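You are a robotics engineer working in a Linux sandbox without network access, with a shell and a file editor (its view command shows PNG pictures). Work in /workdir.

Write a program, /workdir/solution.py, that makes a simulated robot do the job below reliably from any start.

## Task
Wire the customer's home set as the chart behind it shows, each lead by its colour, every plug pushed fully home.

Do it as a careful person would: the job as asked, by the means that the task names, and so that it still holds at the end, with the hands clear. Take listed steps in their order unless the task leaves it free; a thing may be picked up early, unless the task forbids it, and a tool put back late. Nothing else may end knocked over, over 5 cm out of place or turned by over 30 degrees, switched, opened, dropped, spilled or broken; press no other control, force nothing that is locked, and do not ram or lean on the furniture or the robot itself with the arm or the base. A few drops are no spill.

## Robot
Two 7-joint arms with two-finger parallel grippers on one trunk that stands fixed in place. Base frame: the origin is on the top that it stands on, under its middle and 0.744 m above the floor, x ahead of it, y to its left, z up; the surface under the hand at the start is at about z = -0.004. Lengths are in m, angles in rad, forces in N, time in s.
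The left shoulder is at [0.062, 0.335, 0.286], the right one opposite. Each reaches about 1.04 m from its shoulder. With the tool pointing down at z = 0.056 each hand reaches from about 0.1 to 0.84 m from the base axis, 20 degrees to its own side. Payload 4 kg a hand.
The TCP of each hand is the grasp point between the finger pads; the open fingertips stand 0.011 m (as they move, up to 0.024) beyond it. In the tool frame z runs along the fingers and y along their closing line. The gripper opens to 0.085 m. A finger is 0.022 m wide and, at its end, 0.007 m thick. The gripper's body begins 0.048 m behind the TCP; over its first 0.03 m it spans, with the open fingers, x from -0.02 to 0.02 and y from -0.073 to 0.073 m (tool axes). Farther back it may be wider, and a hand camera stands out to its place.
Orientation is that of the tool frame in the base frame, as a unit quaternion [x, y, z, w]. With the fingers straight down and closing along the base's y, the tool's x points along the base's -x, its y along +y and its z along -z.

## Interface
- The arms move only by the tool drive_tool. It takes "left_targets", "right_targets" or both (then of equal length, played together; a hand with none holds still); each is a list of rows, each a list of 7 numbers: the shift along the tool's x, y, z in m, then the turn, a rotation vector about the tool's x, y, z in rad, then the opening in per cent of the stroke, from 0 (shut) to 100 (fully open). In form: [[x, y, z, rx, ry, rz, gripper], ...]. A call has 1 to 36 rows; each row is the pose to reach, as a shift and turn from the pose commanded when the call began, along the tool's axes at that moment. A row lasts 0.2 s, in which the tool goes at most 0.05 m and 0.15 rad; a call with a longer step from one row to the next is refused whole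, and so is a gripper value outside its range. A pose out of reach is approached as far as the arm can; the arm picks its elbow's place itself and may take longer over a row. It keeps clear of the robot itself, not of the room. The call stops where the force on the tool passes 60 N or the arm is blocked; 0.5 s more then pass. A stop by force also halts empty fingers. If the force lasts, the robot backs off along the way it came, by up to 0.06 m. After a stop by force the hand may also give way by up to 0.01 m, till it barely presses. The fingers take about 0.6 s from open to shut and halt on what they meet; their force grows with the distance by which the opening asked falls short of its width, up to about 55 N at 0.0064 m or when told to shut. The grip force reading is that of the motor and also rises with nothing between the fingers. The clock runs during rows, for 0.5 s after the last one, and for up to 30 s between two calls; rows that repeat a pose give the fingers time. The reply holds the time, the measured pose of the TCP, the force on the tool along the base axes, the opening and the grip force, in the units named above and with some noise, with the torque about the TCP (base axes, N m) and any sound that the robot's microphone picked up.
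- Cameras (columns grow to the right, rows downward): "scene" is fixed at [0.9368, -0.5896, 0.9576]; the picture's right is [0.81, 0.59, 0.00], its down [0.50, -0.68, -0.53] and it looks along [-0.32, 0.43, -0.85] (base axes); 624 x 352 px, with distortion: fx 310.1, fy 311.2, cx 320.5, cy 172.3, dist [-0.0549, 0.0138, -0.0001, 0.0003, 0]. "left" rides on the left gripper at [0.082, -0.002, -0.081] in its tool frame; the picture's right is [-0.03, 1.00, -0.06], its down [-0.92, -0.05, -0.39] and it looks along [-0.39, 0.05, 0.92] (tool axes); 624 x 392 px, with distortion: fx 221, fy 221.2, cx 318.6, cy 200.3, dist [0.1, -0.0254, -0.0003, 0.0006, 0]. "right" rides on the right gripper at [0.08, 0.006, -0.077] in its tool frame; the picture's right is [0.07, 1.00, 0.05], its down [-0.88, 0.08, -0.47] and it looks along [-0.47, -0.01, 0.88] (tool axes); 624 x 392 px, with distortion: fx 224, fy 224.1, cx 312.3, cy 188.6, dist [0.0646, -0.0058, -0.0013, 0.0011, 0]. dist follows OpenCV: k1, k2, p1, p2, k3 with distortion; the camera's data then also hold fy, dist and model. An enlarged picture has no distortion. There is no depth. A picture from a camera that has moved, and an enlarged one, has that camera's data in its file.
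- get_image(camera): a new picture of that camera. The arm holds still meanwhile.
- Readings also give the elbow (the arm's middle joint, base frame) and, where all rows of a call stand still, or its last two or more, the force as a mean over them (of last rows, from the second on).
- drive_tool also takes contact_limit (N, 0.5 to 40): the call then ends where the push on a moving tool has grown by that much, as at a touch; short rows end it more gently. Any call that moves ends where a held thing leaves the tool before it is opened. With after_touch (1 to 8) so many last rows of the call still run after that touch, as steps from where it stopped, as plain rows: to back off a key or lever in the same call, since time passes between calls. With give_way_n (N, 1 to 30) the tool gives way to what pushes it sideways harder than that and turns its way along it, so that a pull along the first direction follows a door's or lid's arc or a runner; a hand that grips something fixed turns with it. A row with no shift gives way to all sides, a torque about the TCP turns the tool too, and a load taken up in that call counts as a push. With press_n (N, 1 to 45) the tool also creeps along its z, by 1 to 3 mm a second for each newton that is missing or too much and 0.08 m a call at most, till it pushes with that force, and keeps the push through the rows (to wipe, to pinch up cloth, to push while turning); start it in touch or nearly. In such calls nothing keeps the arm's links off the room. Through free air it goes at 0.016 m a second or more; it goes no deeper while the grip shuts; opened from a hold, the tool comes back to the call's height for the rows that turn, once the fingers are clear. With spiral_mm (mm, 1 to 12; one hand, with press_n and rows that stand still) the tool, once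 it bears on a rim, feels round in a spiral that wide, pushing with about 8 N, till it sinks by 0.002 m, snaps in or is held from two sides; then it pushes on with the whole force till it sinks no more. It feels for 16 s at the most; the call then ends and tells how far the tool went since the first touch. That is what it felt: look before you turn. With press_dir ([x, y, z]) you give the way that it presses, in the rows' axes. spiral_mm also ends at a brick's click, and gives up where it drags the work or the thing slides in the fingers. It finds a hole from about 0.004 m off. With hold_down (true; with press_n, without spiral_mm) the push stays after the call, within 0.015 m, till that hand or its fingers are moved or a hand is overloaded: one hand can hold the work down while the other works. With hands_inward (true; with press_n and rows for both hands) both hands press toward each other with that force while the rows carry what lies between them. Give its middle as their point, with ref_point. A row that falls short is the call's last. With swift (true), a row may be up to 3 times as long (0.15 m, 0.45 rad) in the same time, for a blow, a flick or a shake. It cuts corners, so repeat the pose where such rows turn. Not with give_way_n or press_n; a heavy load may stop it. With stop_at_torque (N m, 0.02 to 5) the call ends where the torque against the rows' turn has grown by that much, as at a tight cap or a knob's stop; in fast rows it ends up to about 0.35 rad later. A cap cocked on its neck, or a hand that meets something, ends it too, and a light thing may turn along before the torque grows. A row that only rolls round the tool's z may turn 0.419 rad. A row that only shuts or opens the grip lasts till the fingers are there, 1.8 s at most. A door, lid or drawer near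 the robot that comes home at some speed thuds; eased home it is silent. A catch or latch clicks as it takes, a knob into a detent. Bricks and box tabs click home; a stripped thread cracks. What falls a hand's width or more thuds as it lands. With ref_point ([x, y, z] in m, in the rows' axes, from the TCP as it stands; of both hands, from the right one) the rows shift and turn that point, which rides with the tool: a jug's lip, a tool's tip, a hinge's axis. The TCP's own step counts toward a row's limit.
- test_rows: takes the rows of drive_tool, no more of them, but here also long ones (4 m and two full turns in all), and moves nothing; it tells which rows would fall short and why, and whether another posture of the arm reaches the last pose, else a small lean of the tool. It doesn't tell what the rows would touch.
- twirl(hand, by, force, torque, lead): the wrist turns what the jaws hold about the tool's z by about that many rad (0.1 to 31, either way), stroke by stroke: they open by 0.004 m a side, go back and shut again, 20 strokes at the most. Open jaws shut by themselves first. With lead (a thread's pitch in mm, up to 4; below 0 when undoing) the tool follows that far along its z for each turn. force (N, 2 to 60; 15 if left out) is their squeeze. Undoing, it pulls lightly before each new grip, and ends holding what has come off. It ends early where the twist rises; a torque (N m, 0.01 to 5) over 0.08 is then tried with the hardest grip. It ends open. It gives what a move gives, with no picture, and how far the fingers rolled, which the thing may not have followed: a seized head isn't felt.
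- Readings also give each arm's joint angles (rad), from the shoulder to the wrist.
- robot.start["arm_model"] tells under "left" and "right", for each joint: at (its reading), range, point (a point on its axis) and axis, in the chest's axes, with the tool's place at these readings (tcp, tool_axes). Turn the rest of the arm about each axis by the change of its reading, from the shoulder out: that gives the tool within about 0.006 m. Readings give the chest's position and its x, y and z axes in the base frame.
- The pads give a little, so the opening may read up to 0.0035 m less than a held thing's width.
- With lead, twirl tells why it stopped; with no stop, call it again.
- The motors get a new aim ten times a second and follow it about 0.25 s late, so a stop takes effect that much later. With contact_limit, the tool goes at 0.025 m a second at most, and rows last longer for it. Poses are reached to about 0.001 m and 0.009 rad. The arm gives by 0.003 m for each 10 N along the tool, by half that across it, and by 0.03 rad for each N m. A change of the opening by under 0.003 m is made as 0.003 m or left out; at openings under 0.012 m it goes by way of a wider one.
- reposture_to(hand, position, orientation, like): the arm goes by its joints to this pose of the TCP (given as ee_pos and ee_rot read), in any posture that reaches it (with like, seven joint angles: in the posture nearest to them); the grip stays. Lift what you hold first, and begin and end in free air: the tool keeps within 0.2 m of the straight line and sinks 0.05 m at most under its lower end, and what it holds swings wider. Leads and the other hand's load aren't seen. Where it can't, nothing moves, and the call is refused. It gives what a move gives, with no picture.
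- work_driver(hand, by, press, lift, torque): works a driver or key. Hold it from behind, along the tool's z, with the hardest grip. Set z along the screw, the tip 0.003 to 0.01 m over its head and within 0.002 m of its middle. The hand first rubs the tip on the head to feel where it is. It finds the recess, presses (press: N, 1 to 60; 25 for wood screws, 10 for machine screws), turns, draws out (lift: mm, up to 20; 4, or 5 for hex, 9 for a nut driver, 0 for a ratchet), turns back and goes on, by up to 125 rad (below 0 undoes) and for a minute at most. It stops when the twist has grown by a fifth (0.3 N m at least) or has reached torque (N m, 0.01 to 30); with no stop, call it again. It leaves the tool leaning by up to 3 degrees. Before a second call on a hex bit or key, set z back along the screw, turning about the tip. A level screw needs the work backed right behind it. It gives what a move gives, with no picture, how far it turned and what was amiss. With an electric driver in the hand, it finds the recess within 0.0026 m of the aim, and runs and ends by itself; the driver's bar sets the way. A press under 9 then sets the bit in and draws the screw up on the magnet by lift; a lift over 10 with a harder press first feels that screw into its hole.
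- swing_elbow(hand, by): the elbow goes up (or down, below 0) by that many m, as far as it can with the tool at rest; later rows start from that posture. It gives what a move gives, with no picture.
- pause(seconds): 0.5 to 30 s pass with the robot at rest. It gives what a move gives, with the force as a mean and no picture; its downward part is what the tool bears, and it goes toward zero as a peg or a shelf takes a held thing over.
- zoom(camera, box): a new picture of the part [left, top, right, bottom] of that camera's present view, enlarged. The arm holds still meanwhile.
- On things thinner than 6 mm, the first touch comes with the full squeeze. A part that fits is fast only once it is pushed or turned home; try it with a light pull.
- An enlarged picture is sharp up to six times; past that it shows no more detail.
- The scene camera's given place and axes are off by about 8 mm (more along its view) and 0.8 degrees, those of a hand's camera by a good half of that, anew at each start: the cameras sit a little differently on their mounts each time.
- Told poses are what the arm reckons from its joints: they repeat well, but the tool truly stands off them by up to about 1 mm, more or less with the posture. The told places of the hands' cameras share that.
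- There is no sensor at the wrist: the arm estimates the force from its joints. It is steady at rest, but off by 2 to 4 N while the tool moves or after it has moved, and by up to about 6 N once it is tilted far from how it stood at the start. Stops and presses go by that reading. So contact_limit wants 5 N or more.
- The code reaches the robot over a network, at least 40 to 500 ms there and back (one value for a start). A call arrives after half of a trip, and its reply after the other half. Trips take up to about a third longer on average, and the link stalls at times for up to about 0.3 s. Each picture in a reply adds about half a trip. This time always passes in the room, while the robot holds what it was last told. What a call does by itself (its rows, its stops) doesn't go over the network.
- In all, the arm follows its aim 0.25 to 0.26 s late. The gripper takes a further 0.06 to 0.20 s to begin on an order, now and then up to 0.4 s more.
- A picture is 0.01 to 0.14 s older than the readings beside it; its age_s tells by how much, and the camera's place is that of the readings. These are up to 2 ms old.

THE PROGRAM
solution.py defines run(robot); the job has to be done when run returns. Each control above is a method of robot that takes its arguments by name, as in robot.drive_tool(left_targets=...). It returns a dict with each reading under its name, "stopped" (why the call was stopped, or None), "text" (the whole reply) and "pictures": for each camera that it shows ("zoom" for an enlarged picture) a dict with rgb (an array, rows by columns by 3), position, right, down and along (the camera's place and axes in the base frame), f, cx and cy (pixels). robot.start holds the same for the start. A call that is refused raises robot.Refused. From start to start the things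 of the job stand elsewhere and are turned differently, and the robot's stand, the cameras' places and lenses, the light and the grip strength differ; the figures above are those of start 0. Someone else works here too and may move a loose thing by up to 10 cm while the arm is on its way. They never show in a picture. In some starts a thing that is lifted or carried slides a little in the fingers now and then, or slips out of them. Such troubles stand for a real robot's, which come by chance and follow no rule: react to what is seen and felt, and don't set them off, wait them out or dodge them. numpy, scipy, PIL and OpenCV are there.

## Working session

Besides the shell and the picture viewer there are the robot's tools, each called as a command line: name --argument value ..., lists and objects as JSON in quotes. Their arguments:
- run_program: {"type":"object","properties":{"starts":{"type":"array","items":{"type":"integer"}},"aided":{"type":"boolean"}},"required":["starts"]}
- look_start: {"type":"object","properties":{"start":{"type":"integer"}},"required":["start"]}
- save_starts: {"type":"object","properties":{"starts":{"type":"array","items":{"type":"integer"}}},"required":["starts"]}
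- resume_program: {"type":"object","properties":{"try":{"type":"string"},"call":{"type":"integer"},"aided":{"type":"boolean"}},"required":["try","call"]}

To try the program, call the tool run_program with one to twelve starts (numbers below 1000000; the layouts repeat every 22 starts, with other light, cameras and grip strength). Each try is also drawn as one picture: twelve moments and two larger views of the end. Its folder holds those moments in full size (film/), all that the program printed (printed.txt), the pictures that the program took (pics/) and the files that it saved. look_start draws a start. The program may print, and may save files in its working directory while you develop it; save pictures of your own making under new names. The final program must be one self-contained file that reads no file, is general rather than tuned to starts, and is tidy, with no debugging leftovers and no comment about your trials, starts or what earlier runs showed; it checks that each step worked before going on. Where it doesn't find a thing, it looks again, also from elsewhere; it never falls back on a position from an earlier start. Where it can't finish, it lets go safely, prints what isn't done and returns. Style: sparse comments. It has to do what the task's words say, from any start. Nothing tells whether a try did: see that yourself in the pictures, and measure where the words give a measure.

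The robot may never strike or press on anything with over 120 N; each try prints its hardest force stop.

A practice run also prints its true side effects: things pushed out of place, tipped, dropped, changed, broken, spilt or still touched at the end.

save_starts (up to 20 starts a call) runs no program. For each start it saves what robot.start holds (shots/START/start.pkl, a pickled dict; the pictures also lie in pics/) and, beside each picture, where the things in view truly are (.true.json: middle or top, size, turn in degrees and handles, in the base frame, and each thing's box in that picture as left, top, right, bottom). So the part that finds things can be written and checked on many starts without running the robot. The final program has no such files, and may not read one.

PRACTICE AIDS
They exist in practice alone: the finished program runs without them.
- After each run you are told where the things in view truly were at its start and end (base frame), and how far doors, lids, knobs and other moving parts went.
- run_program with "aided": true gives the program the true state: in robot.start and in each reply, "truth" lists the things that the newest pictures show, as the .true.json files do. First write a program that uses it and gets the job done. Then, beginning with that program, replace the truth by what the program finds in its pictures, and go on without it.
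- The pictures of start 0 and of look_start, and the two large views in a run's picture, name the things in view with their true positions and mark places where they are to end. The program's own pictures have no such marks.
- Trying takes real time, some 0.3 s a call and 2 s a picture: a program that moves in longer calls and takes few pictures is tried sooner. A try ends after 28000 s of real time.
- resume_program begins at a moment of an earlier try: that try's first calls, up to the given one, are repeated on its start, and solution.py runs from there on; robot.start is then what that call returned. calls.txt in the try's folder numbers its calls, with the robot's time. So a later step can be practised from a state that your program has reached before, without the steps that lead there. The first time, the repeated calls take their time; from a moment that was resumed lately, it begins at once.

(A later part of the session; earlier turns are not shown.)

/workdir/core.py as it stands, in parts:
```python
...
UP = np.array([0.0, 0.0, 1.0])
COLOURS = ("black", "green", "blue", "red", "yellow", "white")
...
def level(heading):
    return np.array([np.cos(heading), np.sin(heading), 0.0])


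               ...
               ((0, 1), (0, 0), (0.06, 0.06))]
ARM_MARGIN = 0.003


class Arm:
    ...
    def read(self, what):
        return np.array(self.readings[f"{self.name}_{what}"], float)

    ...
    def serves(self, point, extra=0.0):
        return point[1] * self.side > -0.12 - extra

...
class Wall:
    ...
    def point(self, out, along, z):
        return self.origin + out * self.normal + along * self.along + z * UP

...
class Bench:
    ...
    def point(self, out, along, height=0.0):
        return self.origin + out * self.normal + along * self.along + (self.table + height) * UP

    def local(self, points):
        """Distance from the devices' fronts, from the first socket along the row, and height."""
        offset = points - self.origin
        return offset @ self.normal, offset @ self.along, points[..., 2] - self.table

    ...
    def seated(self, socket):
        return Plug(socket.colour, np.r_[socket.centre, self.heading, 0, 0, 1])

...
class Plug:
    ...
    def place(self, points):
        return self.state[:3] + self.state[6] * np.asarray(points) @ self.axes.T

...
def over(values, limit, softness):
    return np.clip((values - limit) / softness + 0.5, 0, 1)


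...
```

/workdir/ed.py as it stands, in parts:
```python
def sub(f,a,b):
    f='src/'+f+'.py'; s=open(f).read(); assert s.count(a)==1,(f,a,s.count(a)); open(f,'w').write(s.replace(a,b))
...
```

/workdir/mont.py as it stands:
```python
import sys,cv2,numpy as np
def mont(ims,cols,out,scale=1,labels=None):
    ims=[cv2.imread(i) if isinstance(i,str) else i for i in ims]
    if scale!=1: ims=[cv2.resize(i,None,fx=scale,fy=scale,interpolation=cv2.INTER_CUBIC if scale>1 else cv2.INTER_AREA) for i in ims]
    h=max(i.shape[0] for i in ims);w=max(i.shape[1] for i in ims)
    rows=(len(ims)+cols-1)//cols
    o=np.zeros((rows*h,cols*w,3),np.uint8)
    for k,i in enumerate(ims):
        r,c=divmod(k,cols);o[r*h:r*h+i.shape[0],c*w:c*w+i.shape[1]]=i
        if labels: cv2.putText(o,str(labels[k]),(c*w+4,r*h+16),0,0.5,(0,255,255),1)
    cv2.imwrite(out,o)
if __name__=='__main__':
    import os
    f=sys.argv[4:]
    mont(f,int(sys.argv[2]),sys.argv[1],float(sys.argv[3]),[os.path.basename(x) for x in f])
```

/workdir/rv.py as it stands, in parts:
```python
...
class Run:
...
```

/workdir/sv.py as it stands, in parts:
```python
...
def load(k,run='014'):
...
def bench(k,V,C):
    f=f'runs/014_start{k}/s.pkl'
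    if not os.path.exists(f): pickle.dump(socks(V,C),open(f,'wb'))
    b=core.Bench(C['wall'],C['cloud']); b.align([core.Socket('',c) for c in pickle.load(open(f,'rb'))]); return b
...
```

```bash
cd /workdir && cat rv.py ov.py av.py devlog.py build.sh ed.py t17.py; ls; ls runs | tail -30; nproc
```

```text
# run viewer: load(dir) -> R with .views (each has .n, .truth), .notes, .bench ; attempts
import core,lg,numpy as np,sys,warnings,cv2
from core import *
from sv import seg,draw,BGR
from mont import mont
warnings.simplefilter('ignore'); np.set_printoptions(precision=3,suppress=True,linewidth=220); core.note=lambda *a,**k:None
def obj(v):
    if isinstance(v,list): return [obj(x) for x in v]
        d={k:obj(x) for k,x in v.items() if k!='__c'}
        if '__c' not in v: return d
        c=getattr(core,v['__c']); o=c.__new__(c); o.__dict__.update(d); return o
    return v
class Run:
    def __init__(s,name):
        s.name=name; s.L=lg.read('runs/'+name); s.ev=[]; st=s.L[0][2]; s.views=[]; s.bench=None
        for n,kw,r in s.L:
            if n=='note':
                r=obj(r); r['n']=st.get('n'); r['st']=st; s.ev.append((kw,r))
                if kw=='mapped': s.bench=r['bench']; s.wall=r['wall']; s.mounts=r['mounts']; s.map=r
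            elif n=='zoom' and 'refused' not in r:
                h=kw['camera']; v=View(r['pictures']['zoom'],np.zeros(6),Arm(None,h,st).pose,st[h+'_grip_width']); v.arm=h; v.truth=r.get('truth'); v.n=r['n']; v.st=st
                s.views.append(v); s.ev.append(('view',v))
            elif 'refused' not in r: st=r; s.ev.append(('call',dict(r,kw=kw,name=n)))
        if s.bench:
            for v in s.views: v.remount(s.mounts[v.arm])
        s.att=[]; cur=None; pend=[]
        for w,r in s.ev:
            if w in('survey','again','final'):
                cur={w:r,'n':r['n'],'over':pend[-4:],'views':[],'push':[],'calls':[],'ev':[]}
                if s.att and w=='survey': s.att[-1]['views']=s.att[-1]['views'][:-4]
                s.att.append(cur)
            elif w=='view':
                pend.append(r)
                if cur: cur['views'].append(r)
            elif cur and w=='call': cur['calls'].append(r)
            elif cur and w=='push': cur['push'].append(r)
            elif cur: cur[w]=r; r['view']=pend[-1]
            if cur: cur['ev'].append((w,r))
    def loc(s,p): return '(%d,%d|%d)'%(*(1000*np.array(s.bench.local(p.middle)[:2])),np.degrees(wrap(p.heading-s.bench.heading)))
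    def plain(s,i):
        a=s.att[i]; P=a['push']
        return 'attempt' in a and 'trouble' not in a and not a['survey']['missing'] and P and P[-1]['snapped'] and sum(r['asked']==0 for r in P)==1 and len(P)<=5 and a['seated']['off'][0]<0.0016 and a['seated']['score']>0.5 and not any('leant' in c['text'] for c in a['calls'])
    def short(s,i):
        a=s.att[i]; return '%s%d:%d'%(a['attempt']['plug'].colour[:3],a['attempt']['socket'],[r['asked'] for r in a['push'] if r['snapped']][0])
    def line(s,i):
        a=s.att[i]; mm=lambda v:','.join('%.1f'%x for x in np.atleast_1d(1000*v))
        t='%d n%d'%(i,a['n'])+(' miss%d'%a['survey']['missing'] if a.get('survey',{}).get('missing') else '')
        if 'again' in a: t+=' AGAIN %d'%a['again']['socket']
        if 'attempt' in a: r=a['attempt']; t+=' %s %s%s s%.1f>%d%s'%(r['arm'][0],r['plug'].colour,s.loc(r['plug']),r['plug'].score,r['socket'],'' if r['free'] else '!')
        if 'inspected' in a: p=a['inspected']['plug']; t+=' i%.1f z%d'%(p.score,round(1000*s.bench.local(p.middle)[2]))
        if 'grasp' in a: g=a['grasp']['grasp']; t+=' %s c%.1f t%.2f'%('SQ' if g.square else 'st%d'%(g.width*1000)+s.loc(a['grasp']['goal']),g.cost,np.hypot(*g.pose[3:5]))
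        if 'hover' in a and (a['hover']['score']<0.5 or np.abs(a['hover']['shift'][:2]).max()>0.0015): t+=' h%.2f[%s]'%(a['hover']['score'],mm(a['hover']['shift'][:2]))
        if 'touch' in a: t+=' touch'+mm(a['touch']['short'])
        if 'grip' in a: t+=' w'+mm(a['grip']['width'])
        for w,r in a['ev']:
            if w=='inhand': t+=' ih%.2f[%s]'%(r['score'],mm(r['off']))
        if a['push']: t+=' P '+' '.join('%s/%d%s'%(mm(r['gap']),r['force'],'*'*r['snapped']) for r in a['push'] if r.get('asked',1))
        if 'final' in a: S=[r for w,r in a['ev'] if w=='seated']; t+=' FINAL min%.2f gap%s'%(min(r['score'] for r in S),mm(np.percentile([r['off'][0] for r in S],[0,100]))) if S else ' FINAL'
        elif 'seated' in a: t+=' seat%.1f[%s]'%(a['seated']['score'],mm(a['seated']['off']))
        if any('leant' in c['text'] for c in a['calls']): t+=' LEANT'
        if 'trouble' in a: t+=' !! '+a['trouble']['why'][:60]+a['trouble'].get('error','')
        return t
def calls(R,a,b):
    for w,r in R.ev:
        if w=='call' and a<=r['n']<=b:
            h=r['kw'].get('hand') or ('left' if 'left_targets' in r['kw'] else 'right'); A=Arm(None,h,r)
            print(r['n'],r['name'][:5],h[0],r['clock'],np.round(A.pose,4),r[h+'_force'],r[h+'_grip_width'],np.round(r[h+'_joint angles'],1),str(lg.extra(r))[:110])
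if __name__=='__main__':
    import glob
    for n in [x for a in sys.argv[1:] for x in sorted(glob.glob('runs/'+(a if '_' in a else a+'_*')),key=lambda x:int(x.split('start')[1]))]:
        R=Run(n[5:]); print('==',n[5:],'L%d'%(int(n.split('start')[1])%22),'cpu',[round(r['cpu']) for w,r in R.ev if w not in('view','call')][-1:],'t',[r['clock'] for w,r in R.ev if w=='call'][-1:],' '.join(R.short(i) for i in range(len(R.att)) if R.plain(i)),open(n+'/printed.txt').read().replace('Not done: the','ND').replace('plug is not home in socket','').replace('\n',' ')[:300])
        for i in range(len(R.att)):
            if not R.plain(i): print(R.line(i))
# ov.py 018:11:0,5,9 ... -> v/a.png plan mosaics of the surveys (devices at the bottom, socket 0 on the right)
from rv import *
def plan(R,i,px=0.0012):
    a=R.att[i]; b=R.bench; G=grid(b.point(0,0,0.008),b.normal,np.arange(0.3,-0.035,-px),b.along,np.arange(0.9,-0.15,-px))
    S=np.array([v.sample(G,v.unhidden()) for v in a['over']]); D=np.array([np.abs((G-v.eye)@b.along) for v in a['over']])+9*np.isnan(S[...,0])
    im=np.take_along_axis(S,D.argmin(0)[None,...,None],0)[0]; im=np.uint8(255*(np.nan_to_num(im)/255)**0.8)[...,::-1].copy()
    uv=lambda p:(int((0.9-b.local(p)[1])/px),int((0.3-b.local(p)[0])/px))
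    for p in a['survey']['plugs']: cv2.circle(im,uv(p.middle),2,(255,0,255),-1)
    if 'attempt' in a: cv2.circle(im,uv(a['attempt']['plug'].middle),22,(255,0,255),1)
    if 'grasp' in a: cv2.arrowedLine(im,uv(a['attempt']['plug'].middle),uv(a['grasp']['goal'].middle),(255,0,255),1)
    cv2.putText(im,'%s:%d'%(R.name.split('start')[1],i),(3,14),0,0.5,(0,255,255)); return im
if __name__=='__main__':
    ims=[]
    for x in sys.argv[1:]:
        n,k,i=x.split(':'); R=Run(n+'_start'+k); ims+=[plan(R,int(j)) for j in i.split(',')]
    mont(ims,2,'v/a.png')
# av.py run:att ... -> v/a.png, one row per attempt: inspect, plan+fingers, hover, held, before, last
from rv import *
def row(R,i):
    a=R.att[i]; V=a['views']; print(R.name,R.line(i)); ims=[]
    p=a['inspected']['plug'] if 'inspected' in a else a['attempt']['plug']
    ims.append(draw(V[0],[p]))
    if 'grasp' in a:
        g=a['grasp']['grasp']; r=Relief(R.bench,p,V[:3],a['inspected']['others'])
        sp=np.arange(-0.09,0.09,0.0005); plan=grid(np.r_[p.middle[:2],R.bench.table+0.005],np.eye(3)[1],sp,np.eye(3)[0],sp)
        im=np.uint8(np.nan_to_num(V[2].sample(plan)))[...,::-1].copy(); h=cv2.applyColorMap(np.uint8(np.clip(r.heights/0.024,0,1)*255),cv2.COLORMAP_JET)
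        for o in(im,h):
            for s in(-1,1):
                c=g.pose[:3]+np.array([[x,s*(g.opening/2+y),0.0242] for x,y in((-.011,0),(.011,0),(.011,.007),(-.011,.007))])@axes_of(g.pose).T
                cv2.polylines(o,[np.int32((c[:,:2]-r.corner)/0.0005)],1,(255,0,255))
        f=lambda o:cv2.resize(o.transpose(1,0,2)[::-1,::-1][40:280,84:276],(312,388))
        ims.append(np.hstack([f(im),f(h)]))
    for v in V[3:][:4]:
        q=[]
        if v is a.get('hover',{}).get('view'): q=[p]
        if v is a.get('held',{}).get('view'): q=[a['held']['plug']]
        if v is a.get('before',{}).get('view'): q=[a['before']['plug']]
        q=[r['plug'] for w,r in a['ev'] if w=='inhand' and r['view'] is v] or q
        ims.append(draw(v,q))
    return (ims+[ims[0]*0]*6)[:6]
if __name__=='__main__':
    RR={}; ims=[]
    for x in sys.argv[1:]:
        n,k,i=x.split(':'); n=n+'_start'+k; R=RR[n]=RR.get(n) or Run(n)
        for j in i.split(','): ims+=row(R,int(j))
    mont(ims,6,'v/a.png',0.53)


# ---- development wrapper
import pickle, traceback, time as _time
np.set_printoptions(precision=4, suppress=True, linewidth=200)
cv2.setNumThreads(1)
def _plain(v):
    if isinstance(v, (list, tuple)): return [_plain(x) for x in v]
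    if isinstance(v, dict): return {k: _plain(x) for k, x in v.items()}
    if isinstance(v, (Plug, Grasp, Bench, Wall, Socket)): return {'__c': type(v).__name__, **_plain(vars(v))}
    if isinstance(v, Exception): return '' if isinstance(v, Trouble) else repr(v) + str([(f.name, f.lineno) for f in traceback.extract_tb(v.__traceback__)[1:]])
    return v
def note(what, **kw):
    pickle.dump(('note', what, dict(_plain(kw), cpu=_time.process_time())), _Rec.f); _Rec.f.flush()
class _Rec:
    def __init__(s, r):
        s.r = r; s.start = r.start; s.Refused = r.Refused; _Rec.f = open('log.pkl', 'wb'); s.n = 0; s.truth = None
        s.save('start', {}, r.start)
    def save(s, name, kw, rep):
        rep = dict(rep, n=s.n); rep['pictures'] = {k: dict(p, rgb=cv2.imencode('.jpg', p['rgb'], [cv2.IMWRITE_JPEG_QUALITY, 95, cv2.IMWRITE_JPEG_SAMPLING_FACTOR, cv2.IMWRITE_JPEG_SAMPLING_FACTOR_444])[1].tobytes()) for k, p in rep.get('pictures', {}).items()}
        pickle.dump((name, kw, rep), s.f); s.f.flush(); s.truth = rep.get('truth')
    def __getattr__(s, name):
        def call(**kw):
            s.n += 1
            try: rep = getattr(s.r, name)(**kw)
            except s.Refused as e:
                s.save(name, kw, {'refused': str(e)}); raise
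            s.save(name, kw, rep); return rep
        return call
_run = run
def run(robot):
    try: _run(_Rec(robot))
    except Exception as e: print('CRASH', repr(e), [(f.name, f.lineno) for f in traceback.extract_tb(e.__traceback__)[1:]])
#!/bin/bash
# build.sh [devfile...] : core.py = the real program; solution.py = core + dev wrappers
cd /workdir; cat src/[a-z]_*.py > core.py; cat core.py "$@" > solution.py; python3 -c "import solution"
def sub(f,a,b):
    f='src/'+f+'.py'; s=open(f).read(); assert s.count(a)==1,(f,a,s.count(a)); open(f,'w').write(s.replace(a,b))
def between(f,a,b,new):
    f='src/'+f+'.py'; s=open(f).read(); assert s.count(a)==1,(f,a,s.count(a)); i=s.index(a); j=s.index(b,i) if b else len(s); open(f,'w').write(s[:i]+new+s[j:])
# offline replay of the planner on a logged run: t17.py RUN [attempts]
from rv import *
import time
def job(R):
    j=Job.__new__(Job); j.wall=R.wall; j.bench=b=R.bench; j.setbacks=[]; j.tries=dict.fromkeys(COLOURS,0); j.chance=np.random.default_rng(0); b.sizes=[1.]
    j.arms=[Arm(None,n,R.L[0][2]) for n in('left','right')]
    for a in j.arms: a.wall=j.wall; a.sockets={s:s.centre for s in b.sockets if a.serves(s.centre)}
    return j
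if __name__=='__main__':
  R=Run(sys.argv[1]); j=job(R); b=R.bench
  for i in map(int,sys.argv[2].split(',')) if sys.argv[2:] else range(len(R.att)):
    a=R.att[i]
    if 'inspected' not in a: continue
    j.overviews=a['over']; p=a['inspected']['plug']; s=b.sockets[a['attempt']['socket']]; p.settle(b.table,a['views'][2].eye)
    t=time.time(); H=[j.handiness(x,[p],s)[0] for x in j.arms]; arm=j.arms[np.argmax(H)]
    r=Relief(b,p,a['views'][:3],a['inspected']['others']); t1=time.time()
    try: g=j.plan_grasp(arm,p,r,s)
    except Trouble as e: print(i,p.colour,R.loc(p),np.round(H,1),e); continue
    t2=time.time(); goal=None if g.square else j.resting_place(arm,g,s); A=axes_of(g.pose); tip=g.pose[:3]+0.0243*A[:,2]
    print(i,p.colour[:3],R.loc(p),np.round(H),'SQ' if g.square else R.loc(goal),'c%.1f w%d o%d'%(g.cost,g.width*1000,g.opening*1000),'x%d z%.1f'%(1000*(tip-p.state[:3])@p.axes[:,0],1000*(tip[2]-b.table)),'t%.2f/%.2f ask%.1f sl%.0f'%(A[2,0],A[2,1],wrap(g.pose[5]-p.heading),1000*arm.slack([g.pose])[0]),np.round([t1-t,t2-t1,time.time()-t2]))
av.py
ba0.py
ba1.py
build.sh
cam.py
core.py
dev_collect.py
dev_push.py
dev_touch.py
devlog.py
ed.py
fake.py
lg.py
lib0.py
log.pkl
mont.py
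ov.py
pics
reach.py
runs
rv.py
shots
solution.py
src
start0
survey0.py
sv.py
t1.py
t10.py
t11.py
t12.py
t13.py
t14.py
t15.py
t16.py
t17.py
t18.py
t19.py
t2.py
t20.py
t21.py
t22.py
t23.py
t24.py
t3.py
t4.py
t5.py
t6.py
t7.py
t8.py
t9.py
v
012_start4
012_start7
013_start13
013_start20
014_start11
014_start12
014_start13
014_start14
014_start15
014_start16
014_start17
014_start18
014_start19
014_start20
014_start21
015_start15
015_start20
016_start12
016_start14
016_start16
016_start17
017_start16
018_start0
018_start11
018_start15
018_start20
018_start21
018_start3
018_start5
018_start8
2
```

```bash
cd /workdir && python3 ov.py 018:3:0 018:5:0 018:8:0 018:11:0 018:15:0 018:20:0 018:21:0 018:8:12 && python3 rv.py 018_start8 018_start5
```

```text
== 018_start8 L8 cpu [130] t [1667.8] whi10:22 whi11:22 blu8:16 blu7:22 bla1:16 gre2:22 
0 n89 r yellow(110,521|29) s0.8>6! i0.8 z6 st14(102,458|17) c1.7 t0.35 w14.7
1 n118 r green(88,182|-27) s0.9>2 i0.9 z6 st14(43,164|-5) c1.6 t0.08 w14.7
2 n146 r black(58,72|-2) s1.0>3 i0.8 z6 st11(83,206|0) c1.9 t0.08 w11.5
5 n245 r black(80,204|-4) s1.0>3 i0.9 z5 SQ c0.0 t0.08 w11.5 P 5.9/10 4.6/16 3.4/23 1.0/25 -0.7/27* -0.9/26* seat0.9[0.2,0.4]
6 n283 r black(99,27|42) s1.0>1! i1.0 z5 st11(63,46|8) c1.7 t0.35 w11.5
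7 n309 r red(27,433|-7) s1.0>4 i1.0 z6 SQ c0.1 t0.00 w14.7 P 5.8/8 4.9/16 4.8/22 1.4/22 0.8/26 0.3/0 seat0.9[2.4,0.5]
8 n339 AGAIN 4 h0.92[-0.4,1.6] w14.7 P 2.3/8 2.5/15 2.5/22 0.8/25* 0.8/29* seat0.9[0.7,0.6]
9 n368 r red(26,514|-25) s1.0>5! i1.0 z6 st14(43,463|-5) c1.8 t0.08 w14.7
10 n397 r yellow(130,435|53) s0.7>6! i0.7 z11 st14(81,371|10) c1.9 t0.37 w14.7
11 n423 r red(37,462|-45) s0.9>5! i1.0 z6 st14(43,344|-9) c1.9 t0.00 w14.7
14 n520 r green(52,116|1) s0.9>0 i0.9 z6 SQ c0.0 t0.08 w14.7 P 5.9/8 4.8/13 4.3/20 2.2/23 1.0/36 -0.4/37* -0.1/31* seat0.8[0.3,0.9] LEANT
16 n596 r green(26,159|-51) s0.9>2 i0.9 z6 !! there is no better place for it
17 n612 r red(26,347|16) s1.0>5 i1.0 z6 SQ c0.0 t0.00 w14.7 P 5.0/9 1.3/11 1.1/23 -0.4/24* -0.3/23* seat1.0[0.3,0.5]
18 n649 r yellow(100,386|53) s0.6>6 i0.6 z6 st3(43,372|10) c2.3 t0.25 w2.9
19 n675 l yellow(84,652|-54) s0.8>9 i0.7 z12 st14(60,596|-33) c2.1 t0.21 w14.7
20 n700 l yellow(58,594|-35) s0.7>9 i0.7 z6 st4(41,557|-20) c1.5 t0.26 w2.4
21 n727 r green(25,159|-51) s0.9>2 i0.9 z6 !! there is no better place for it
22 n742 r yellow(45,372|39) s0.8>6 i0.8 z6 SQ c0.7 t0.08 w14.7 P 4.7/8 1.5/12 1.2/22 -0.7/26* -0.6/25* seat0.8[0.0,0.4]
23 n779 l yellow(38,551|-34) s0.7>9 i0.6 z9 SQ c0.3 t0.15 w14.7 P 7.5/9 6.6/11 6.3/16 1.6/13 -0.5/26* -0.6/27* seat0.7[-1.0,0.4] LEANT
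24 n820 r green(25,159|-51) s0.9>2 i0.9 z6 st14(63,173|-10) c1.7 t0.08 w14.7
26 n872 FINAL min0.66 gap-0.9,0.8
== 018_start5 L5 cpu [150] t [1688.5] yel9:16 bla3:22 bla1:16 blu8:16 ND red  5. 
0 n90 l yellow(159,556|0) s0.9>6 i0.9 z6 st14(103,556|0) c1.7 t0.45 w14.4
1 n119 r green(165,350|-16) s0.8>2 i0.9 z6 st14(103,283|-3) c2.0 t0.55 w14.4
2 n150 l white(90,778|17) s1.0>11 i1.0 z6 SQ c0.1 t0.15 w20.0 P 7.2/9 6.6/12 5.0/15 4.9/24 4.1/28 3.7/25 3.2/29 seat0.6[3.1,0.5]
3 n185 AGAIN 11 w20.0 P 3.0/11 3.0/16 2.9/22 2.4/0 1.3/40 -1.0/0* -0.9/28* seat0.7[1.1,0.3] LEANT
4 n217 r green(155,194|3) s0.8>0! i0.8 z6 st14(103,128|0) c1.7 t0.35 w14.4
5 n252 r blue(93,350|-41) s0.9>8 i0.9 z6 st14(103,382|-8) c1.8 t0.35 w14.4
6 n282 l red(100,507|2) s0.9>5 i1.0 z6 SQ c0.1 t0.26 w14.4 P 5.9/8 4.3/15 3.9/22 0.2/23* 0.0/29* seat1.0[0.7,0.7] LEANT
7 n323 l red(79,467|-57) s0.9>4! i1.0 z6 st14(82,332|-11) c1.9 t0.35 w14.4
8 n353 r green(114,250|-9) s0.9>2 i0.9 z6 st14(63,166|-5) c1.7 t0.21 w14.4
9 n380 l blue(95,382|-41) s0.9>8 i0.9 z6 st14(62,464|-8) c2.1 t0.35 w14.4
10 n409 r black(85,11|-24) s0.7>3 i0.7 z5 st4(103,44|-4) c2.3 t0.21 w6.7
12 n471 l white(77,671|14) s1.0>10 i1.0 z6 SQ c0.0 t0.08 w20.0 P 6.9/11 8.8/12 6.6/10 4.5/16 1.8/21 0.8/27* 0.6/26* seat1.1[1.4,0.4]
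13 n517 r black(103,49|-16) s0.9>3 i0.8 z5 st11(43,49|-3) c1.9 t0.15 w11.2
16 n615 r green(103,125|-10) s0.9>0 i0.9 z6 st14(62,56|-10) c1.7 t0.15 w14.4
17 n641 l blue(60,459|-31) s0.9>8 i0.9 z6 st14(63,492|-6) c1.7 t0.15 w14.4
18 n668 l blue(64,481|-40) s0.9>8 i0.9 z6 st14(43,463|-7) c1.6 t0.15 w14.4
19 n694 l yellow(88,541|2) s0.9>6 i0.9 z6 SQ c0.1 t0.15 w14.4 P 4.5/10 1.2/11 1.1/23 -0.4/27* -0.4/26* seat0.9[-0.5,0.3] LEANT
20 n731 r green(64,166|22) s0.8>2 i0.9 z6 SQ c0.1 t0.08 w14.4 P 5.7/7 3.6/12 3.4/23 -0.4/23* -0.3/25* seat0.8[0.3,0.5]
21 n767 r green(57,66|11) s0.9>0 i0.9 z8 SQ c0.1 t0.08 w14.4 P 5.3/10 1.7/13 0.4/20* 0.2/22* seat0.9[0.7,0.2] LEANT
23 n838 r blue(84,259|52) s0.9>7 i0.9 z6 SQ c0.1 t0.15 w14.4 P 5.4/9 4.1/16 2.2/19 -0.0/25* -0.3/25* seat0.9[0.3,0.3]
24 n877 r red(26,350|-12) s0.9>4 i1.0 z6 !! the fingers cannot get at it
25 n893 r red(25,349|-11) s0.9>4 i1.0 z6 !! the fingers cannot get at it
26 n909 r red(26,350|-11) s0.9>4 i1.0 z6 !! the fingers cannot get at it
27 n925 r red(25,349|-11) s1.0>4 i1.0 z6 !! the fingers cannot get at it
28 n941 r red(25,349|-11) s0.9>4 i1.0 z6 !! the fingers cannot get at it
29 n957 r red(26,349|-11) s1.0>4 i1.0 z6 !! the fingers cannot get at it
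```

View /workdir/v/a.png

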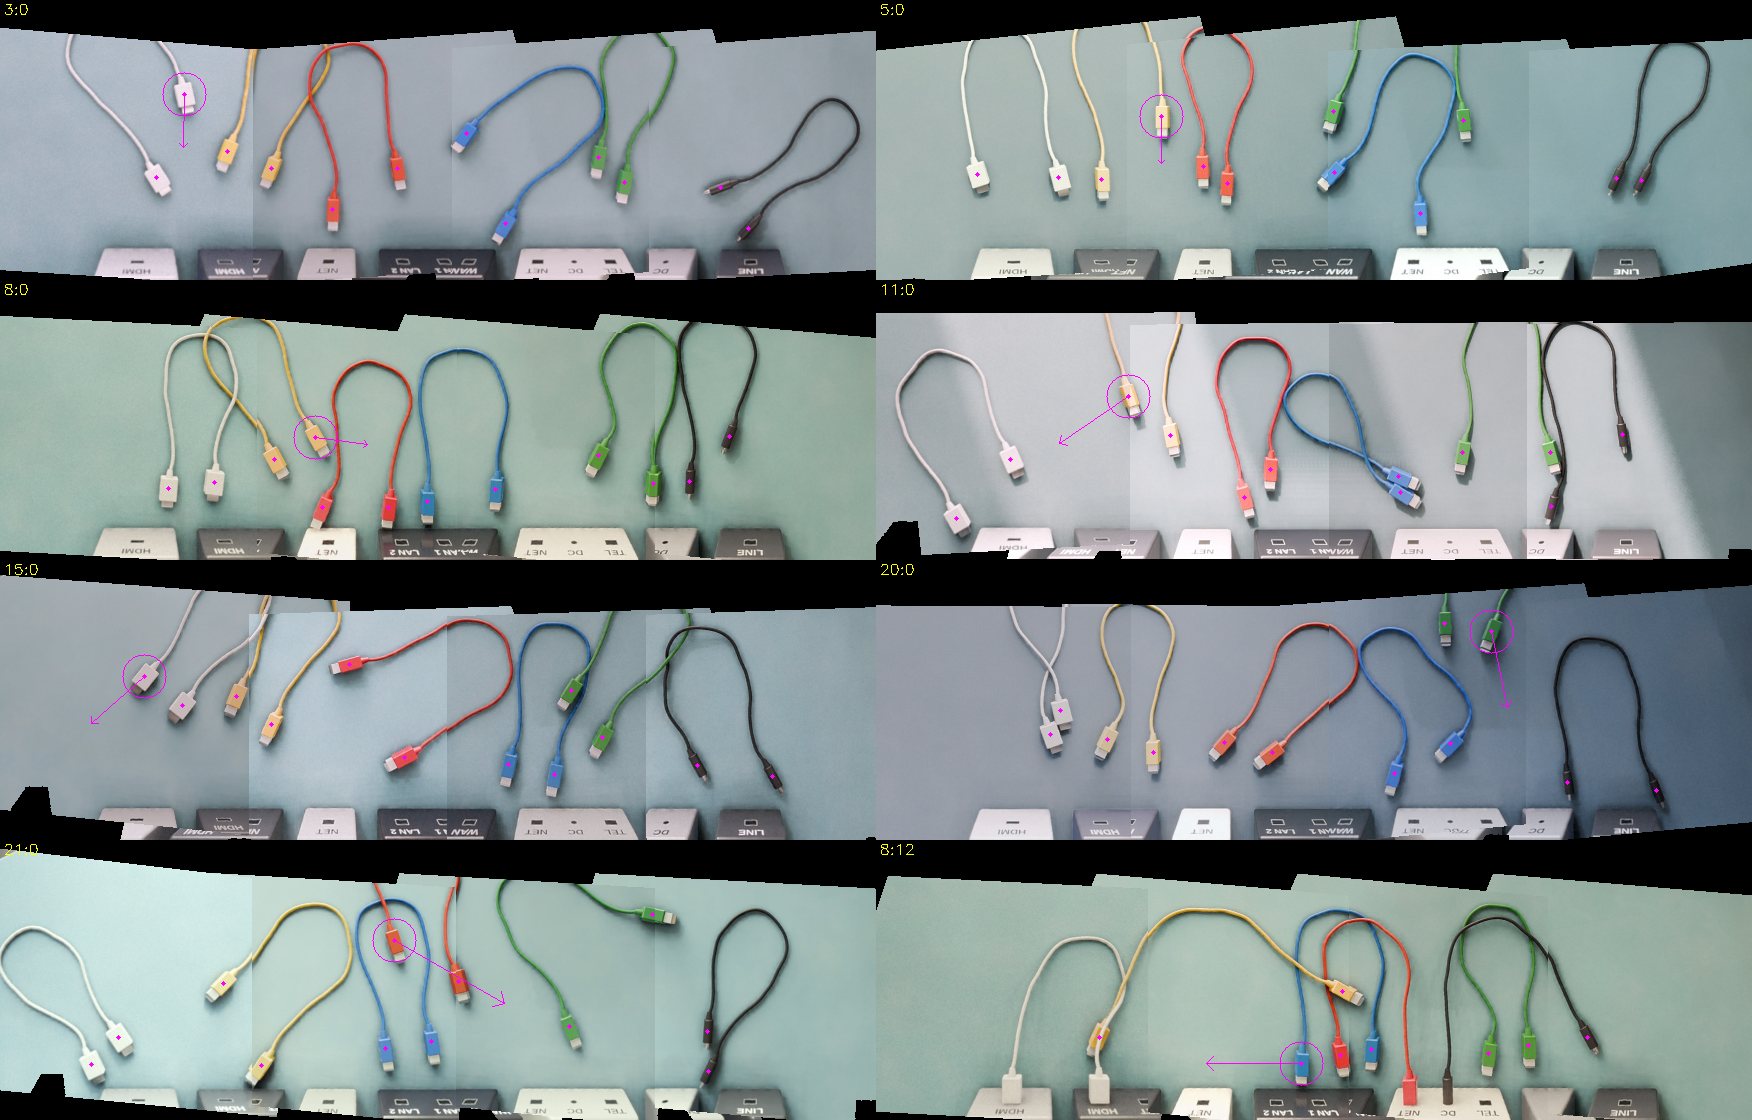

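```bash
cd /workdir && cat sv.py | head -60; ls shots | tr '\n' ' '; ls shots/0/pics; python3 -c "
import json
d=json.load(open('shots/1/pics/000_scene.true.json'))
print(json.dumps(d)[:2500])"
```

```text
import core,lg,pickle,os,numpy as np,warnings
warnings.simplefilter('ignore'); np.set_printoptions(precision=4,suppress=True,linewidth=200)
def load(k,run='014'):
    d=f'runs/{run}_start{k}'; L=lg.read(d); st=L[0][2]; V=[]
    for n,kw,r in L:
        if n!='zoom': st=r; continue
        h=kw['camera']; v=core.View(r['pictures']['zoom'],np.zeros(6)); v.arm=h; v.truth=r.get('truth'); v.st=st
        v.hand=v.pose=core.Arm(None,h,st).pose; v.opening=st[h+'_grip_width']; w=kw['box'][2]-kw['box'][0]; z=v.pose[2]
        v.kind='high' if z>0.4 else ('over' if w==624 else 'mid' if w>200 else 'plug') if z>0.2 else 'low' if w==624 else 'sock'; V.append(v)
    if not os.path.exists(d+'/cal.pkl'):
        pickle.dump({(h,a):core.calibrate([v for v in V if v.arm==h and v.kind in kinds]) for h in('left','right') for a,kinds in (('high',['high']),)},open(d+'/cal.pkl','wb'))
    C=pickle.load(open(d+'/cal.pkl','rb'))
    for v in V: v.remount(C[v.arm,'high'][0])
    X=np.vstack([C[h,'high'][1] for h in('left','right')])
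    if not os.path.exists(d+'/wall.pkl'): pickle.dump(core.Wall(X,[v for v in V if v.kind=='high']),open(d+'/wall.pkl','wb'))
    C['wall']=pickle.load(open(d+'/wall.pkl','rb')); C['cloud']=X
    C['table']=np.mean([o['centre'][2]-o['size'][1]/2 for o in L[0][2]['truth'] if 'plug' in o['name'] and o['tilt']>88])
    return V,C,L
def socks(V,C):
    w=C['wall']; T=C['table']
    S=[b[1] for v in V if v.kind=='sock' for b in core.socket_blobs(v,w.point(0.257,v.pose[:3]@w.along,T+0.032),w.heading)]
    tt=np.sort([s@w.along for s in S if abs(s[2]-T-0.033)<0.007]); return [w.point(0.2575,g.mean(),T+0.033) for g in np.split(tt,np.flatnonzero(np.diff(tt)>0.01)+1)]
def bench(k,V,C):
    f=f'runs/014_start{k}/s.pkl'
    if not os.path.exists(f): pickle.dump(socks(V,C),open(f,'wb'))
    b=core.Bench(C['wall'],C['cloud']); b.align([core.Socket('',c) for c in pickle.load(open(f,'rb'))]); return b
import cv2
BGR=dict(black=(0,0,0),green=(0,200,0),blue=(255,0,0),red=(0,0,255),yellow=(0,255,255),white=(255,255,255))
def seg(v,b):
    m=core.colour_maps(v,b); return np.uint8(np.clip(128+sum(np.nan_to_num(m[c])[...,None]*(np.array(BGR[c])-128) for c in m),0,255))
def draw(v,plugs,im=None):
    im=v.rgb[...,::-1].copy() if im is None else im
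    for p in plugs:
        for u in v.project(p.place(core.outline(p,v)[0])):
            if 0<=u[0]<623 and 0<=u[1]<387: im[int(round(u[1])),int(round(u[0]))]=(255,0,255)
        cv2.putText(im,'%s%.2f'%(p.colour[:3],p.score),tuple(np.int32(v.project(p.middle))+[14,0]),0,0.4,(0,255,255))
    return im
0 1 10 11 12 13 14 15 16 17 18 19 2 20 21 22 23 24 25 26 27 28 29 3 30 31 32 33 34 35 36 37 38 39 4 5 6 7 8 9 000_left.json
000_left.png
000_left.true.json
000_right.json
000_right.png
000_right.true.json
000_scene.json
000_scene.png
000_scene.true.json
{"time_s": 0.0, "things": [{"name": "green lead", "centre": [0.85, -0.247, -0.004], "corners": [[0.756, -0.227, -0.001], [0.756, -0.227, -0.001], [0.906, -0.287, -0.005], [0.916, -0.234, -0.005]], "top_z": 0.001, "box": [249, 182, 287, 198]}, {"name": "green plug", "centre": [0.754, -0.244, 0.0], "size": [0.015, 0.013, 0.049], "yaw": 84.0, "tilt": 87, "foot_top_z": [-0.008, 0.007], "box": [281, 178, 292, 184]}, {"name": "green plug", "centre": [0.733, -0.228, -0.001], "size": [0.015, 0.013, 0.049], "yaw": 92.0, "tilt": 90, "foot_top_z": [-0.007, 0.005], "box": [287, 178, 298, 185]}, {"name": "black lead", "centre": [0.863, -0.333, -0.004], "corners": [[0.797, -0.258, -0.002], [0.757, -0.4, -0.001], [0.909, -0.371, -0.005], [0.93, -0.307, -0.002]], "top_z": -0.001, "box": [240, 158, 276, 187]}, {"name": "black plug", "centre": [0.738, -0.409, -0.001], "size": [0.012, 0.012, 0.046], "yaw": 115.0, "tilt": 90, "foot_top_z": [-0.007, 0.005]}, {"name": "black plug", "centre": [0.776, -0.258, -0.001], "size": [0.012, 0.012, 0.046], "yaw": 91.0, "tilt": 90, "foot_top_z": [-0.008, 0.005]}, {"name": "red lead", "centre": [0.818, 0.067, -0.003], "corners": [[0.725, 0.089, -0.001], [0.725, 0.089, -0.001], [0.852, 0.017, -0.001], [0.884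, 0.079, -0.002]], "top_z": 0.003, "box": [287, 233, 329, 256]}, {"name": "red plug", "centre": [0.72, 0.062, -0.001], "size": [0.015, 0.013, 0.049], "yaw": 78.0, "tilt": 90, "foot_top_z": [-0.007, 0.005], "box": [321, 228, 333, 235]}, {"name": "red plug", "centre": [0.703, 0.089, -0.001], "size": [0.015, 0.013, 0.049], "yaw": 90.0, "tilt": 90, "foot_top_z": [-0.007, 0.005], "box": [329, 231, 340, 239]}, {"name": "yellow lead", "centre": [0.851, 0.174, -0.004], "corners": [[0.734, 0.224, -0.001], [0.807, 0.123, 0.001], [0.91, 0.133, -0.004], [0.9, 0.207, -0.005]], "top_z": 0.001, "box": [289, 251, 344, 285]}, {"name": "yellow plug", "centre": [0.793, 0.14, 0.0], "size": [0.015, 0.013, 0.049], "yaw": 39.0, "tilt": 87, "foot_top_z": [-0.008, 0.007], "box": [313, 251, 326, 259]}, {"name": "yellow plug", "centre": [0.713, 0.231, -0.001], "size": [0.015, 0.013, 0.049], "yaw": 70.0, "tilt": 90, "foot_top_z": [-0.007, 0.005], "box": [344, 263, 358, 269]}, {"name": "blue lead", "centre": [0.841, -0.044, -0.004], "corners": [[0.876, 0.019, -0.004], [0.772, -0.021, 0.0], [0.755, -0.135, -0.001], [0.905, -0.04, -0.005]], "top_z": 0.0, "box": [272, 199, 305, 240]}, {"name": "blue plug", "centre": [0.737, -0.149, -0.001], "size": [0.015, 0.013, 0.049
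```

```bash
cd /workdir && python3 -c "
import json
d=json.load(open('shots/8/pics/000_scene.true.json'))
for o in d['things']:
    if 'plug' not in o['name'] and 'lead' not in o['name']: print(o)
"; python3 - <<'E'
from rv import *
R=Run('018_start8'); b=R.bench
for o in R.L[0][2]['truth']:
    if 'plug' not in o['name'] and 'lead' not in o['name'] and 'centre' in o: print(o['name'],np.round(b.local(np.array(o['centre'])),3),np.degrees(b.heading))
E
```

```text
(no output)
```

```bash
cd /workdir && git mv src/h_job.py src/i_job.py 2>/dev/null || mv src/h_job.py src/i_job.py; cat > src/h_plan.py <<'E'
# The order of the moves. Places are (distance from the devices, distance along the row).

HALF_LEAD, HANDY = 0.195, 0.065
AWKWARD, READY, PLUGGED = range(3)


def hindrance(ends, mates, plugged, places):
    """How much the leads from these ends bar the fingers from plugs at these places."""
    angles = np.linspace(-0.14, 1.82, 15)
    half = (mates - ends) / 2
    bulge = 0.9 * np.sqrt(np.maximum(HALF_LEAD ** 2 - (half ** 2).sum(1), 0.002))
    out = ends[:, :1] + half[:, :1] * (1 - np.cos(angles)) + bulge[:, None] * np.sin(angles)
    along = ends[:, 1:] + half[:, 1:] * (1 - np.cos(angles))
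    tall = over(np.where(plugged, 0.6, 0.2)[:, None], angles, 0.3)[..., None]
    apart = np.hypot(out[..., None] - places[:, 0], along[..., None] - places[:, 1])
    return ((0.6 + 2.4 * tall) * over(0.021 + 0.013 * tall, apart, 0.02)).max(1)


class Agenda:
    """Orders the moves so that no lead gets twisted, pulled taut or laid over a loose plug."""

    def __init__(self, bench, plugs, ready):
        sockets = bench.sockets
        self.homes = np.array([bench.local(bench.seated(s).middle)[:2] for s in sockets])
        self.places = np.array([bench.local(plugs.get(s, bench.seated(s)).middle)[:2] for s in sockets])
        self.states = np.array([READY if s in ready else AWKWARD if s in plugs else PLUGGED for s in sockets])
        self.mates = np.array([j for s in sockets for j, t in enumerate(sockets) if t.colour == s.colour and t is not s])
        self.middle = -bench.origin[1] / bench.along[1]

    def one_arm(self, a, b):
        return (np.minimum(a, b) > self.middle - OVERLAP) | (np.maximum(a, b) < self.middle + OVERLAP)

    def harm(self, places, states, i, goals, plugging):
        """What taking plug i to each of these places costs."""
        mate = self.mates[i]
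        others = (self.mates != i) & (self.mates != mate)
        loose = places[others & (states < PLUGGED)]
        costs = hindrance(goals, places[mate], plugging, loose) @ (1 + over(loose[:, 0], 0.14, 0.06))
        costs += ~plugging * hindrance(places[others], places[self.mates[others]],
                                       states[others] == PLUGGED, goals).sum(0)
        span = goals - places[mate]
        costs += 4 * over(0.02, span[:, 1] * np.sign(i - mate), 0.04)
        costs += 30 * np.maximum(np.hypot(*span.T) - 0.24, 0)
        costs += 4 * np.maximum(np.abs(span[:, 1]) - 0.13, 0) * (1 - plugging + (states[mate] < PLUGGED))
        crossed = (self.homes[:, 1] - goals[:, 1:]) * (self.homes[:, 1] - places[i, 1]) < 0
        return costs + 0.2 * (crossed & (states == PLUGGED)).sum(1)

    def moves(self, places, states):
        """Each move from a layout: its cost, its plug, and the layout that it leaves."""
        waiting = 0.2 * over(places[:, 0], 0.17, 0.1).sum() + 0.02 * (states != states[self.mates]).sum()
        for i in np.flatnonzero(states < PLUGGED):
            here, home = places[i, 1], self.homes[i, 1]
            lanes = np.arange(min(here, home) - 0.06, max(here, home) + 0.061, 0.02)
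            goals = np.vstack([self.homes[i], np.c_[np.full(len(lanes), HANDY), lanes]])
            plugging = np.arange(len(goals)) == 0
            costs = self.harm(places, states, i, goals, plugging) + waiting + 1 + np.abs(goals[:, 1] - here)
            for k in np.flatnonzero(np.where(plugging, states[i] == READY, self.one_arm(goals[:, 1], here))):
                moved, changed = places.copy(), states.copy()
                moved[i], changed[i] = goals[k], PLUGGED if plugging[k] else self.one_arm(goals[k, 1], home)
                yield costs[k], i, moved, changed

    def first_move(self, reluctance):
        """Beam search to the end of the job; returns a socket's number, a place, and whether to plug in."""
        beam = [(0.0, self.places, self.states, ())]
        while beam[0][2].min() < PLUGGED:
            options = [option for option in beam if option[2].min() == PLUGGED]
            for spent, places, states, plan in beam:
                for cost, i, moved, changed in self.moves(places, states):
                    move = (i, moved[i], changed[i] == PLUGGED)
                    options.append((spent + cost + (0 if plan else reluctance(*move)), moved, changed, (*plan, move)))
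            spent, places, states = (np.array([option[k] for option in options]) for k in range(3))
            left = (PLUGGED - states + np.abs(places - self.homes)[..., 1]).sum(1)
            kinds = np.c_[states, places[..., 1].argsort(1), np.searchsorted(self.homes[:, 1], places[..., 1])]
            order = np.argsort(spent + left)
            beam = [options[k] for k in order[np.sort(np.unique(kinds[order], axis=0, return_index=True)[1])[:BEAM]]]
        self.plan, self.cost = beam[0][3], beam[0][0]  # dev
        return beam[0][3][0]


E
python3 - <<'E'
from ed import *
sub('c_arm','ARM_MARGIN = 0.003\n','ARM_MARGIN = 0.003\nOVERLAP = 0.12  # how far an arm works beyond the robot\'s middle\n')
sub('c_arm','> -0.12 - extra','> -OVERLAP - extra')
sub('h_plan','AWKWARD, READY, PLUGGED = range(3)\n','AWKWARD, READY, PLUGGED = range(3)\nBEAM = 60\n')
E
./build.sh devlog.py
cat > t25.py <<'E'
# planner on true layouts
from t17 import *
import sv,pickle,os
def layouts():
    if os.path.exists('v/lay.pkl'): return pickle.load(open('v/lay.pkl','rb'))
    D={}
    for k in range(11,22):
        V,C,L=sv.load(k); D[k]=(sv.bench(k,V,C),C['wall'],L[0][2]['truth'])
    for k in(3,5,8): R=Run('018_start%d'%k); D[k]=(R.bench,R.wall,R.L[0][2]['truth'])
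    pickle.dump(D,open('v/lay.pkl','wb')); return D
ORD='green black green black red red yellow blue blue yellow white white'.split()
def truep(T):
    P=[]
    for o in T:
        if 'plug' in o['name']:
            h=np.radians(o['yaw']-90); P.append(Plug(o['name'].split()[0],np.r_[np.array(o['centre'])-0.013*level(h),h,0,0,1]))
    return P
if __name__=='__main__':
  for k,(b,w,T) in layouts().items():
    for s,c in zip(b.sockets,ORD): s.colour=c
    P=truep(T); plugs={}
    for c in COLOURS:
        q=[p for p in P if p.colour==c]; left=np.cross(UP,sum(level(p.heading) for p in q))
        q.sort(key=lambda p:p.place([0.1,0,0])@left); plugs.update(zip([s for s in b.sockets if s.colour==c],q))
    A=Agenda(b,plugs,[]); ready=[s for i,s in enumerate(b.sockets) if s in plugs and A.places[i,0]<0.095 and A.one_arm(A.places[i,1],A.homes[i,1])]
    A=Agenda(b,plugs,ready); res=[]
    for core.BEAM in map(int,sys.argv[1].split(',')):
        t=time.time(); A.first_move(lambda *m:0); res.append('%.1f/%d/%.0fs'%(A.cost,len(A.plan),time.time()-t))
    print(k,'mid%d'%(A.middle*1000),'awk',12-len(ready),*res)
    if sys.argv[2:]: print('   ',' '.join('%d:%d,%d'%(i,*(100*p)) for i,p in enumerate(A.places))); print('   ',' '.join('%d%s'%(i,'' if pl else '>%d'%(g[1]*100)) for i,g,pl in A.plan))
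E
python3 t25.py 20,200,60 v
```

```text
Traceback (most recent call last):
  File "/workdir/t25.py", line 23, in <module>
    q=[p for p in P if p.colour==c]; left=np.cross(UP,sum(level(p.heading) for p in q))
                                          ~~~~~~~~^^^^^^^^^^^^^^^^^^^^^^^^^^^^^^^^^^^^^
ValueError: At least one array has zero dimension
```

```bash
cd /workdir && rm v/lay.pkl && sed -i "s/D\[k\]=(sv.bench(k,V,C),C\['wall'\],L\[0\]\[2\]\['truth'\])/D[k]=(sv.bench(k,V,C),C['wall'],allt(V))/; s/D\[k\]=(R.bench,R.wall,R.L\[0\]\[2\]\['truth'\])/D[k]=(R.bench,R.wall,allt(R.att[0]['over']))/" t25.py && sed -i "s/^def layouts():/def allt(V):\n    T=[]\n    for v in V:\n        for o in v.truth:\n            if 'plug' in o['name'] and all(np.linalg.norm(np.subtract(o['centre'],t['centre']))>0.008 for t in T): T.append(o)\n    return T\ndef layouts():/" t25.py && python3 t25.py 20,200,60 v
```

```text
Traceback (most recent call last):
  File "/workdir/t25.py", line 29, in <module>
    q=[p for p in P if p.colour==c]; left=np.cross(UP,sum(level(p.heading) for p in q))
                                          ~~~~~~~~^^^^^^^^^^^^^^^^^^^^^^^^^^^^^^^^^^^^^
ValueError: At least one array has zero dimension
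```

```bash
cd /workdir && python3 - <<'E'
from t25 import *
for k,(b,w,T) in layouts().items(): print(k,len(T),sorted(set(o['name'] for o in T)) if k==11 else '')
E
```

```text
11 10 ['black plug', 'blue plug', 'green plug', 'red plug', 'yellow plug']
12 10 
13 10 
14 10 
15 10 
16 10 
17 10 
18 10 
19 10 
20 10 
21 10 
3 10 
5 10 
8 10 
```

```bash
cd /workdir && python3 - <<'E'
import json
d=json.load(open('shots/8/pics/000_scene.true.json'))
print(sorted(o['name'] for o in d['things']))
E
python3 - <<'E'
s=open('/workdir/t25.py').read()
s=s.replace("    P=truep(T); plugs={}\n","    P=truep(T); plugs={}; e=max(b.local(p.middle)[1] for p in P)\n    P+=[Plug('white',np.r_[b.point(0.07,max(e+0.05,0.68)+d,0.006),b.heading,0,0,1]) for d in(0,0.07)]\n")
open('/workdir/t25.py','w').write(s)
E
python3 t25.py 20,200,60 v
```

```text
['black lead', 'black plug', 'black plug', 'blue lead', 'blue plug', 'blue plug', 'green lead', 'green plug', 'green plug', 'red lead', 'red plug', 'red plug', 'white lead', 'yellow lead', 'yellow plug', 'yellow plug']
11 mid566 awk 3 23.2/17/1s 22.3/17/8s 23.0/17/2s
    0:8,8 1:11,0 2:9,19 3:2,8 4:7,42 5:3,45 6:11,54 7:6,27 8:4,26 9:15,59 10:8,68 11:8,74
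    1>-1 9>58 6>53 10 11 9 4>33 6 1>4 2 0 3 1 8 7 4 5
12 mid657 awk 4 53.8/45/2s 28.3/21/12s 32.0/24/4s
    0:11,19 1:2,-9 2:15,22 3:3,2 4:9,37 5:9,42 6:15,56 7:3,22 8:4,27 9:8,62 10:8,68 11:8,75
    6>49 4>33 0>12 2>17 9 6 10 11 3>-1 0>6 2 3>10 0 4>33 8>27 8>27 7>22 8 4 5 7 1>6 3 1
13 mid671 awk 5 25.8/18/1s 24.5/17/9s 25.6/19/3s
    0:16,16 1:2,0 2:14,21 3:9,12 4:4,40 5:2,45 6:5,52 7:10,31 8:10,34 9:4,57 10:8,68 11:8,74
    3>10 0>16 2>21 10 11 9 4 8>40 7>31 1>5 0 2 3 1 6>35 8 7 6 5
14 mid417 awk 1 48.4/42/2s 22.0/17/8s 26.3/21/3s
    0:7,17 1:11,0 2:2,23 3:9,1 4:2,41 5:9,48 6:2,55 7:7,27 8:4,31 9:5,57 10:8,68 11:8,75
    6>53 9 1>-2 11 0>12 2 10 3 1>5 0 1 4>43 8>37 7>33 4 8>43 6 5>29 8 7 5
15 mid631 awk 4 41.1/34/1s 29.4/23/12s 30.8/24/4s
    0:8,17 1:4,-2 2:14,21 3:5,6 4:6,41 5:17,48 6:10,57 7:4,23 8:5,29 9:13,61 10:8,68 11:8,75
    5>46 0>12 2>17 6>51 9>58 11 10 9 4>43 6 8>33 7>27 2 3 0>6 1>11 0 1 8>53 4>33 7 4 5 8
16 mid466 awk 5 29.9/23/1s 23.8/17/8s 30.5/25/4s
    0:15,16 1:2,-3 2:7,17 3:2,5 4:4,37 5:11,47 6:17,55 7:13,30 8:6,28 9:10,63 10:8,68 11:8,75
    0>12 7>24 6>51 5>44 9>58 2 0 10 11 3>11 8>32 9 1>6 7>26 3 1 5>40 8>46 4>31 5>36 7 4 5 6 8
17 mid497 awk 6 31.2/23/1s 27.6/20/11s 27.1/20/3s
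    0:3,14 1:8,-4 2:9,24 3:13,2 4:13,39 5:13,49 6:4,48 7:18,30 8:16,35 9:5,54 10:8,68 11:8,74
    8>43 7>34 3>6 2>19 10 11 0 2 4>29 7>38 9 5>32 4 5 8>53 7 6 8 3 1
18 mid451 awk 3 25.0/17/1s 24.8/17/8s 25.0/17/2s
    0:18,17 1:8,10 2:18,23 3:8,16 4:6,36 5:6,40 6:4,62 7:9,21 8:4,26 9:11,63 10:8,68 11:8,75
    0>6 6>49 9>58 11 10 9 8>44 4 5 6 7 3 2>15 8 2 0 1
19 mid528 awk 6 24.7/18/1s 23.2/18/9s 23.6/18/3s
    0:11,10 1:7,-4 2:13,23 3:8,7 4:12,44 5:10,49 6:5,60 7:13,33 8:10,39 9:2,61 10:8,68 11:8,75
    2>19 0>12 4>43 5>48 2 0 11 4 8>43 7>37 5 8 7 6 9 10 3 1
20 mid456 awk 2 758.7/750/43s 28.0/21/10s 39.1/30/4s
    0:21,16 1:2,-3 2:22,21 3:3,6 4:6,42 5:8,48 6:6,56 7:7,21 8:4,27 9:8,62 10:8,68 11:8,75
    0>2 2>15 11 8>37 4 5 6>51 9 10 2 3>10 1>6 0 8>43 6 3>10 3>10 3>10 3>10 1>6 1>6 1>6 1>6 3>10 3>10 3>10 8 7 3 1
21 mid628 awk 4 20.4/16/1s 20.4/16/6s 20.4/16/2s
    0:21,11 1:2,4 2:7,21 3:7,5 4:13,34 5:17,42 6:3,58 7:5,38 8:5,43 9:12,63 10:8,68 11:8,75
    0>10 9>62 4>31 4 5>32 5 2 0 3 1 8 7 6 9 11 10
3 mid531 awk 5 27.7/21/1s 26.5/20/10s 26.8/20/3s
    0:7,15 1:2,0 2:10,18 3:7,3 4:9,42 5:4,50 6:9,57 7:2,29 8:13,34 9:11,62 10:8,68 11:8,75
    4>37 8>42 2>19 9>62 6>55 0>8 11 9 10 2 3 0>-3 1 0 4 5>37 8 7 5 6
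5 mid428 awk 4 74.3/65/2s 28.5/21/11s 36.9/26/4s
    0:15,19 1:8,-1 2:16,35 3:8,1 4:7,47 5:9,50 6:15,55 7:4,24 8:9,35 9:8,62 10:8,68 11:8,74
    6>43 2>29 0>17 5>53 9 11 10 0>7 2 8>31 6 7>26 0>5 3>11 1>0 3 1>12 0 1 8>33 4>43 8 4>33 7 4 5
8 mid542 awk 2 23.6/18/1s 22.2/16/7s 22.5/18/2s
    0:5,11 1:11,2 2:8,18 3:5,7 4:2,43 5:2,51 6:11,52 7:4,30 8:3,38 9:8,57 10:8,68 11:8,75
    1>2 9 11 10 2 3 0>7 1>12 0 1 7>34 4 8>46 7 5 6>51 6 8
```

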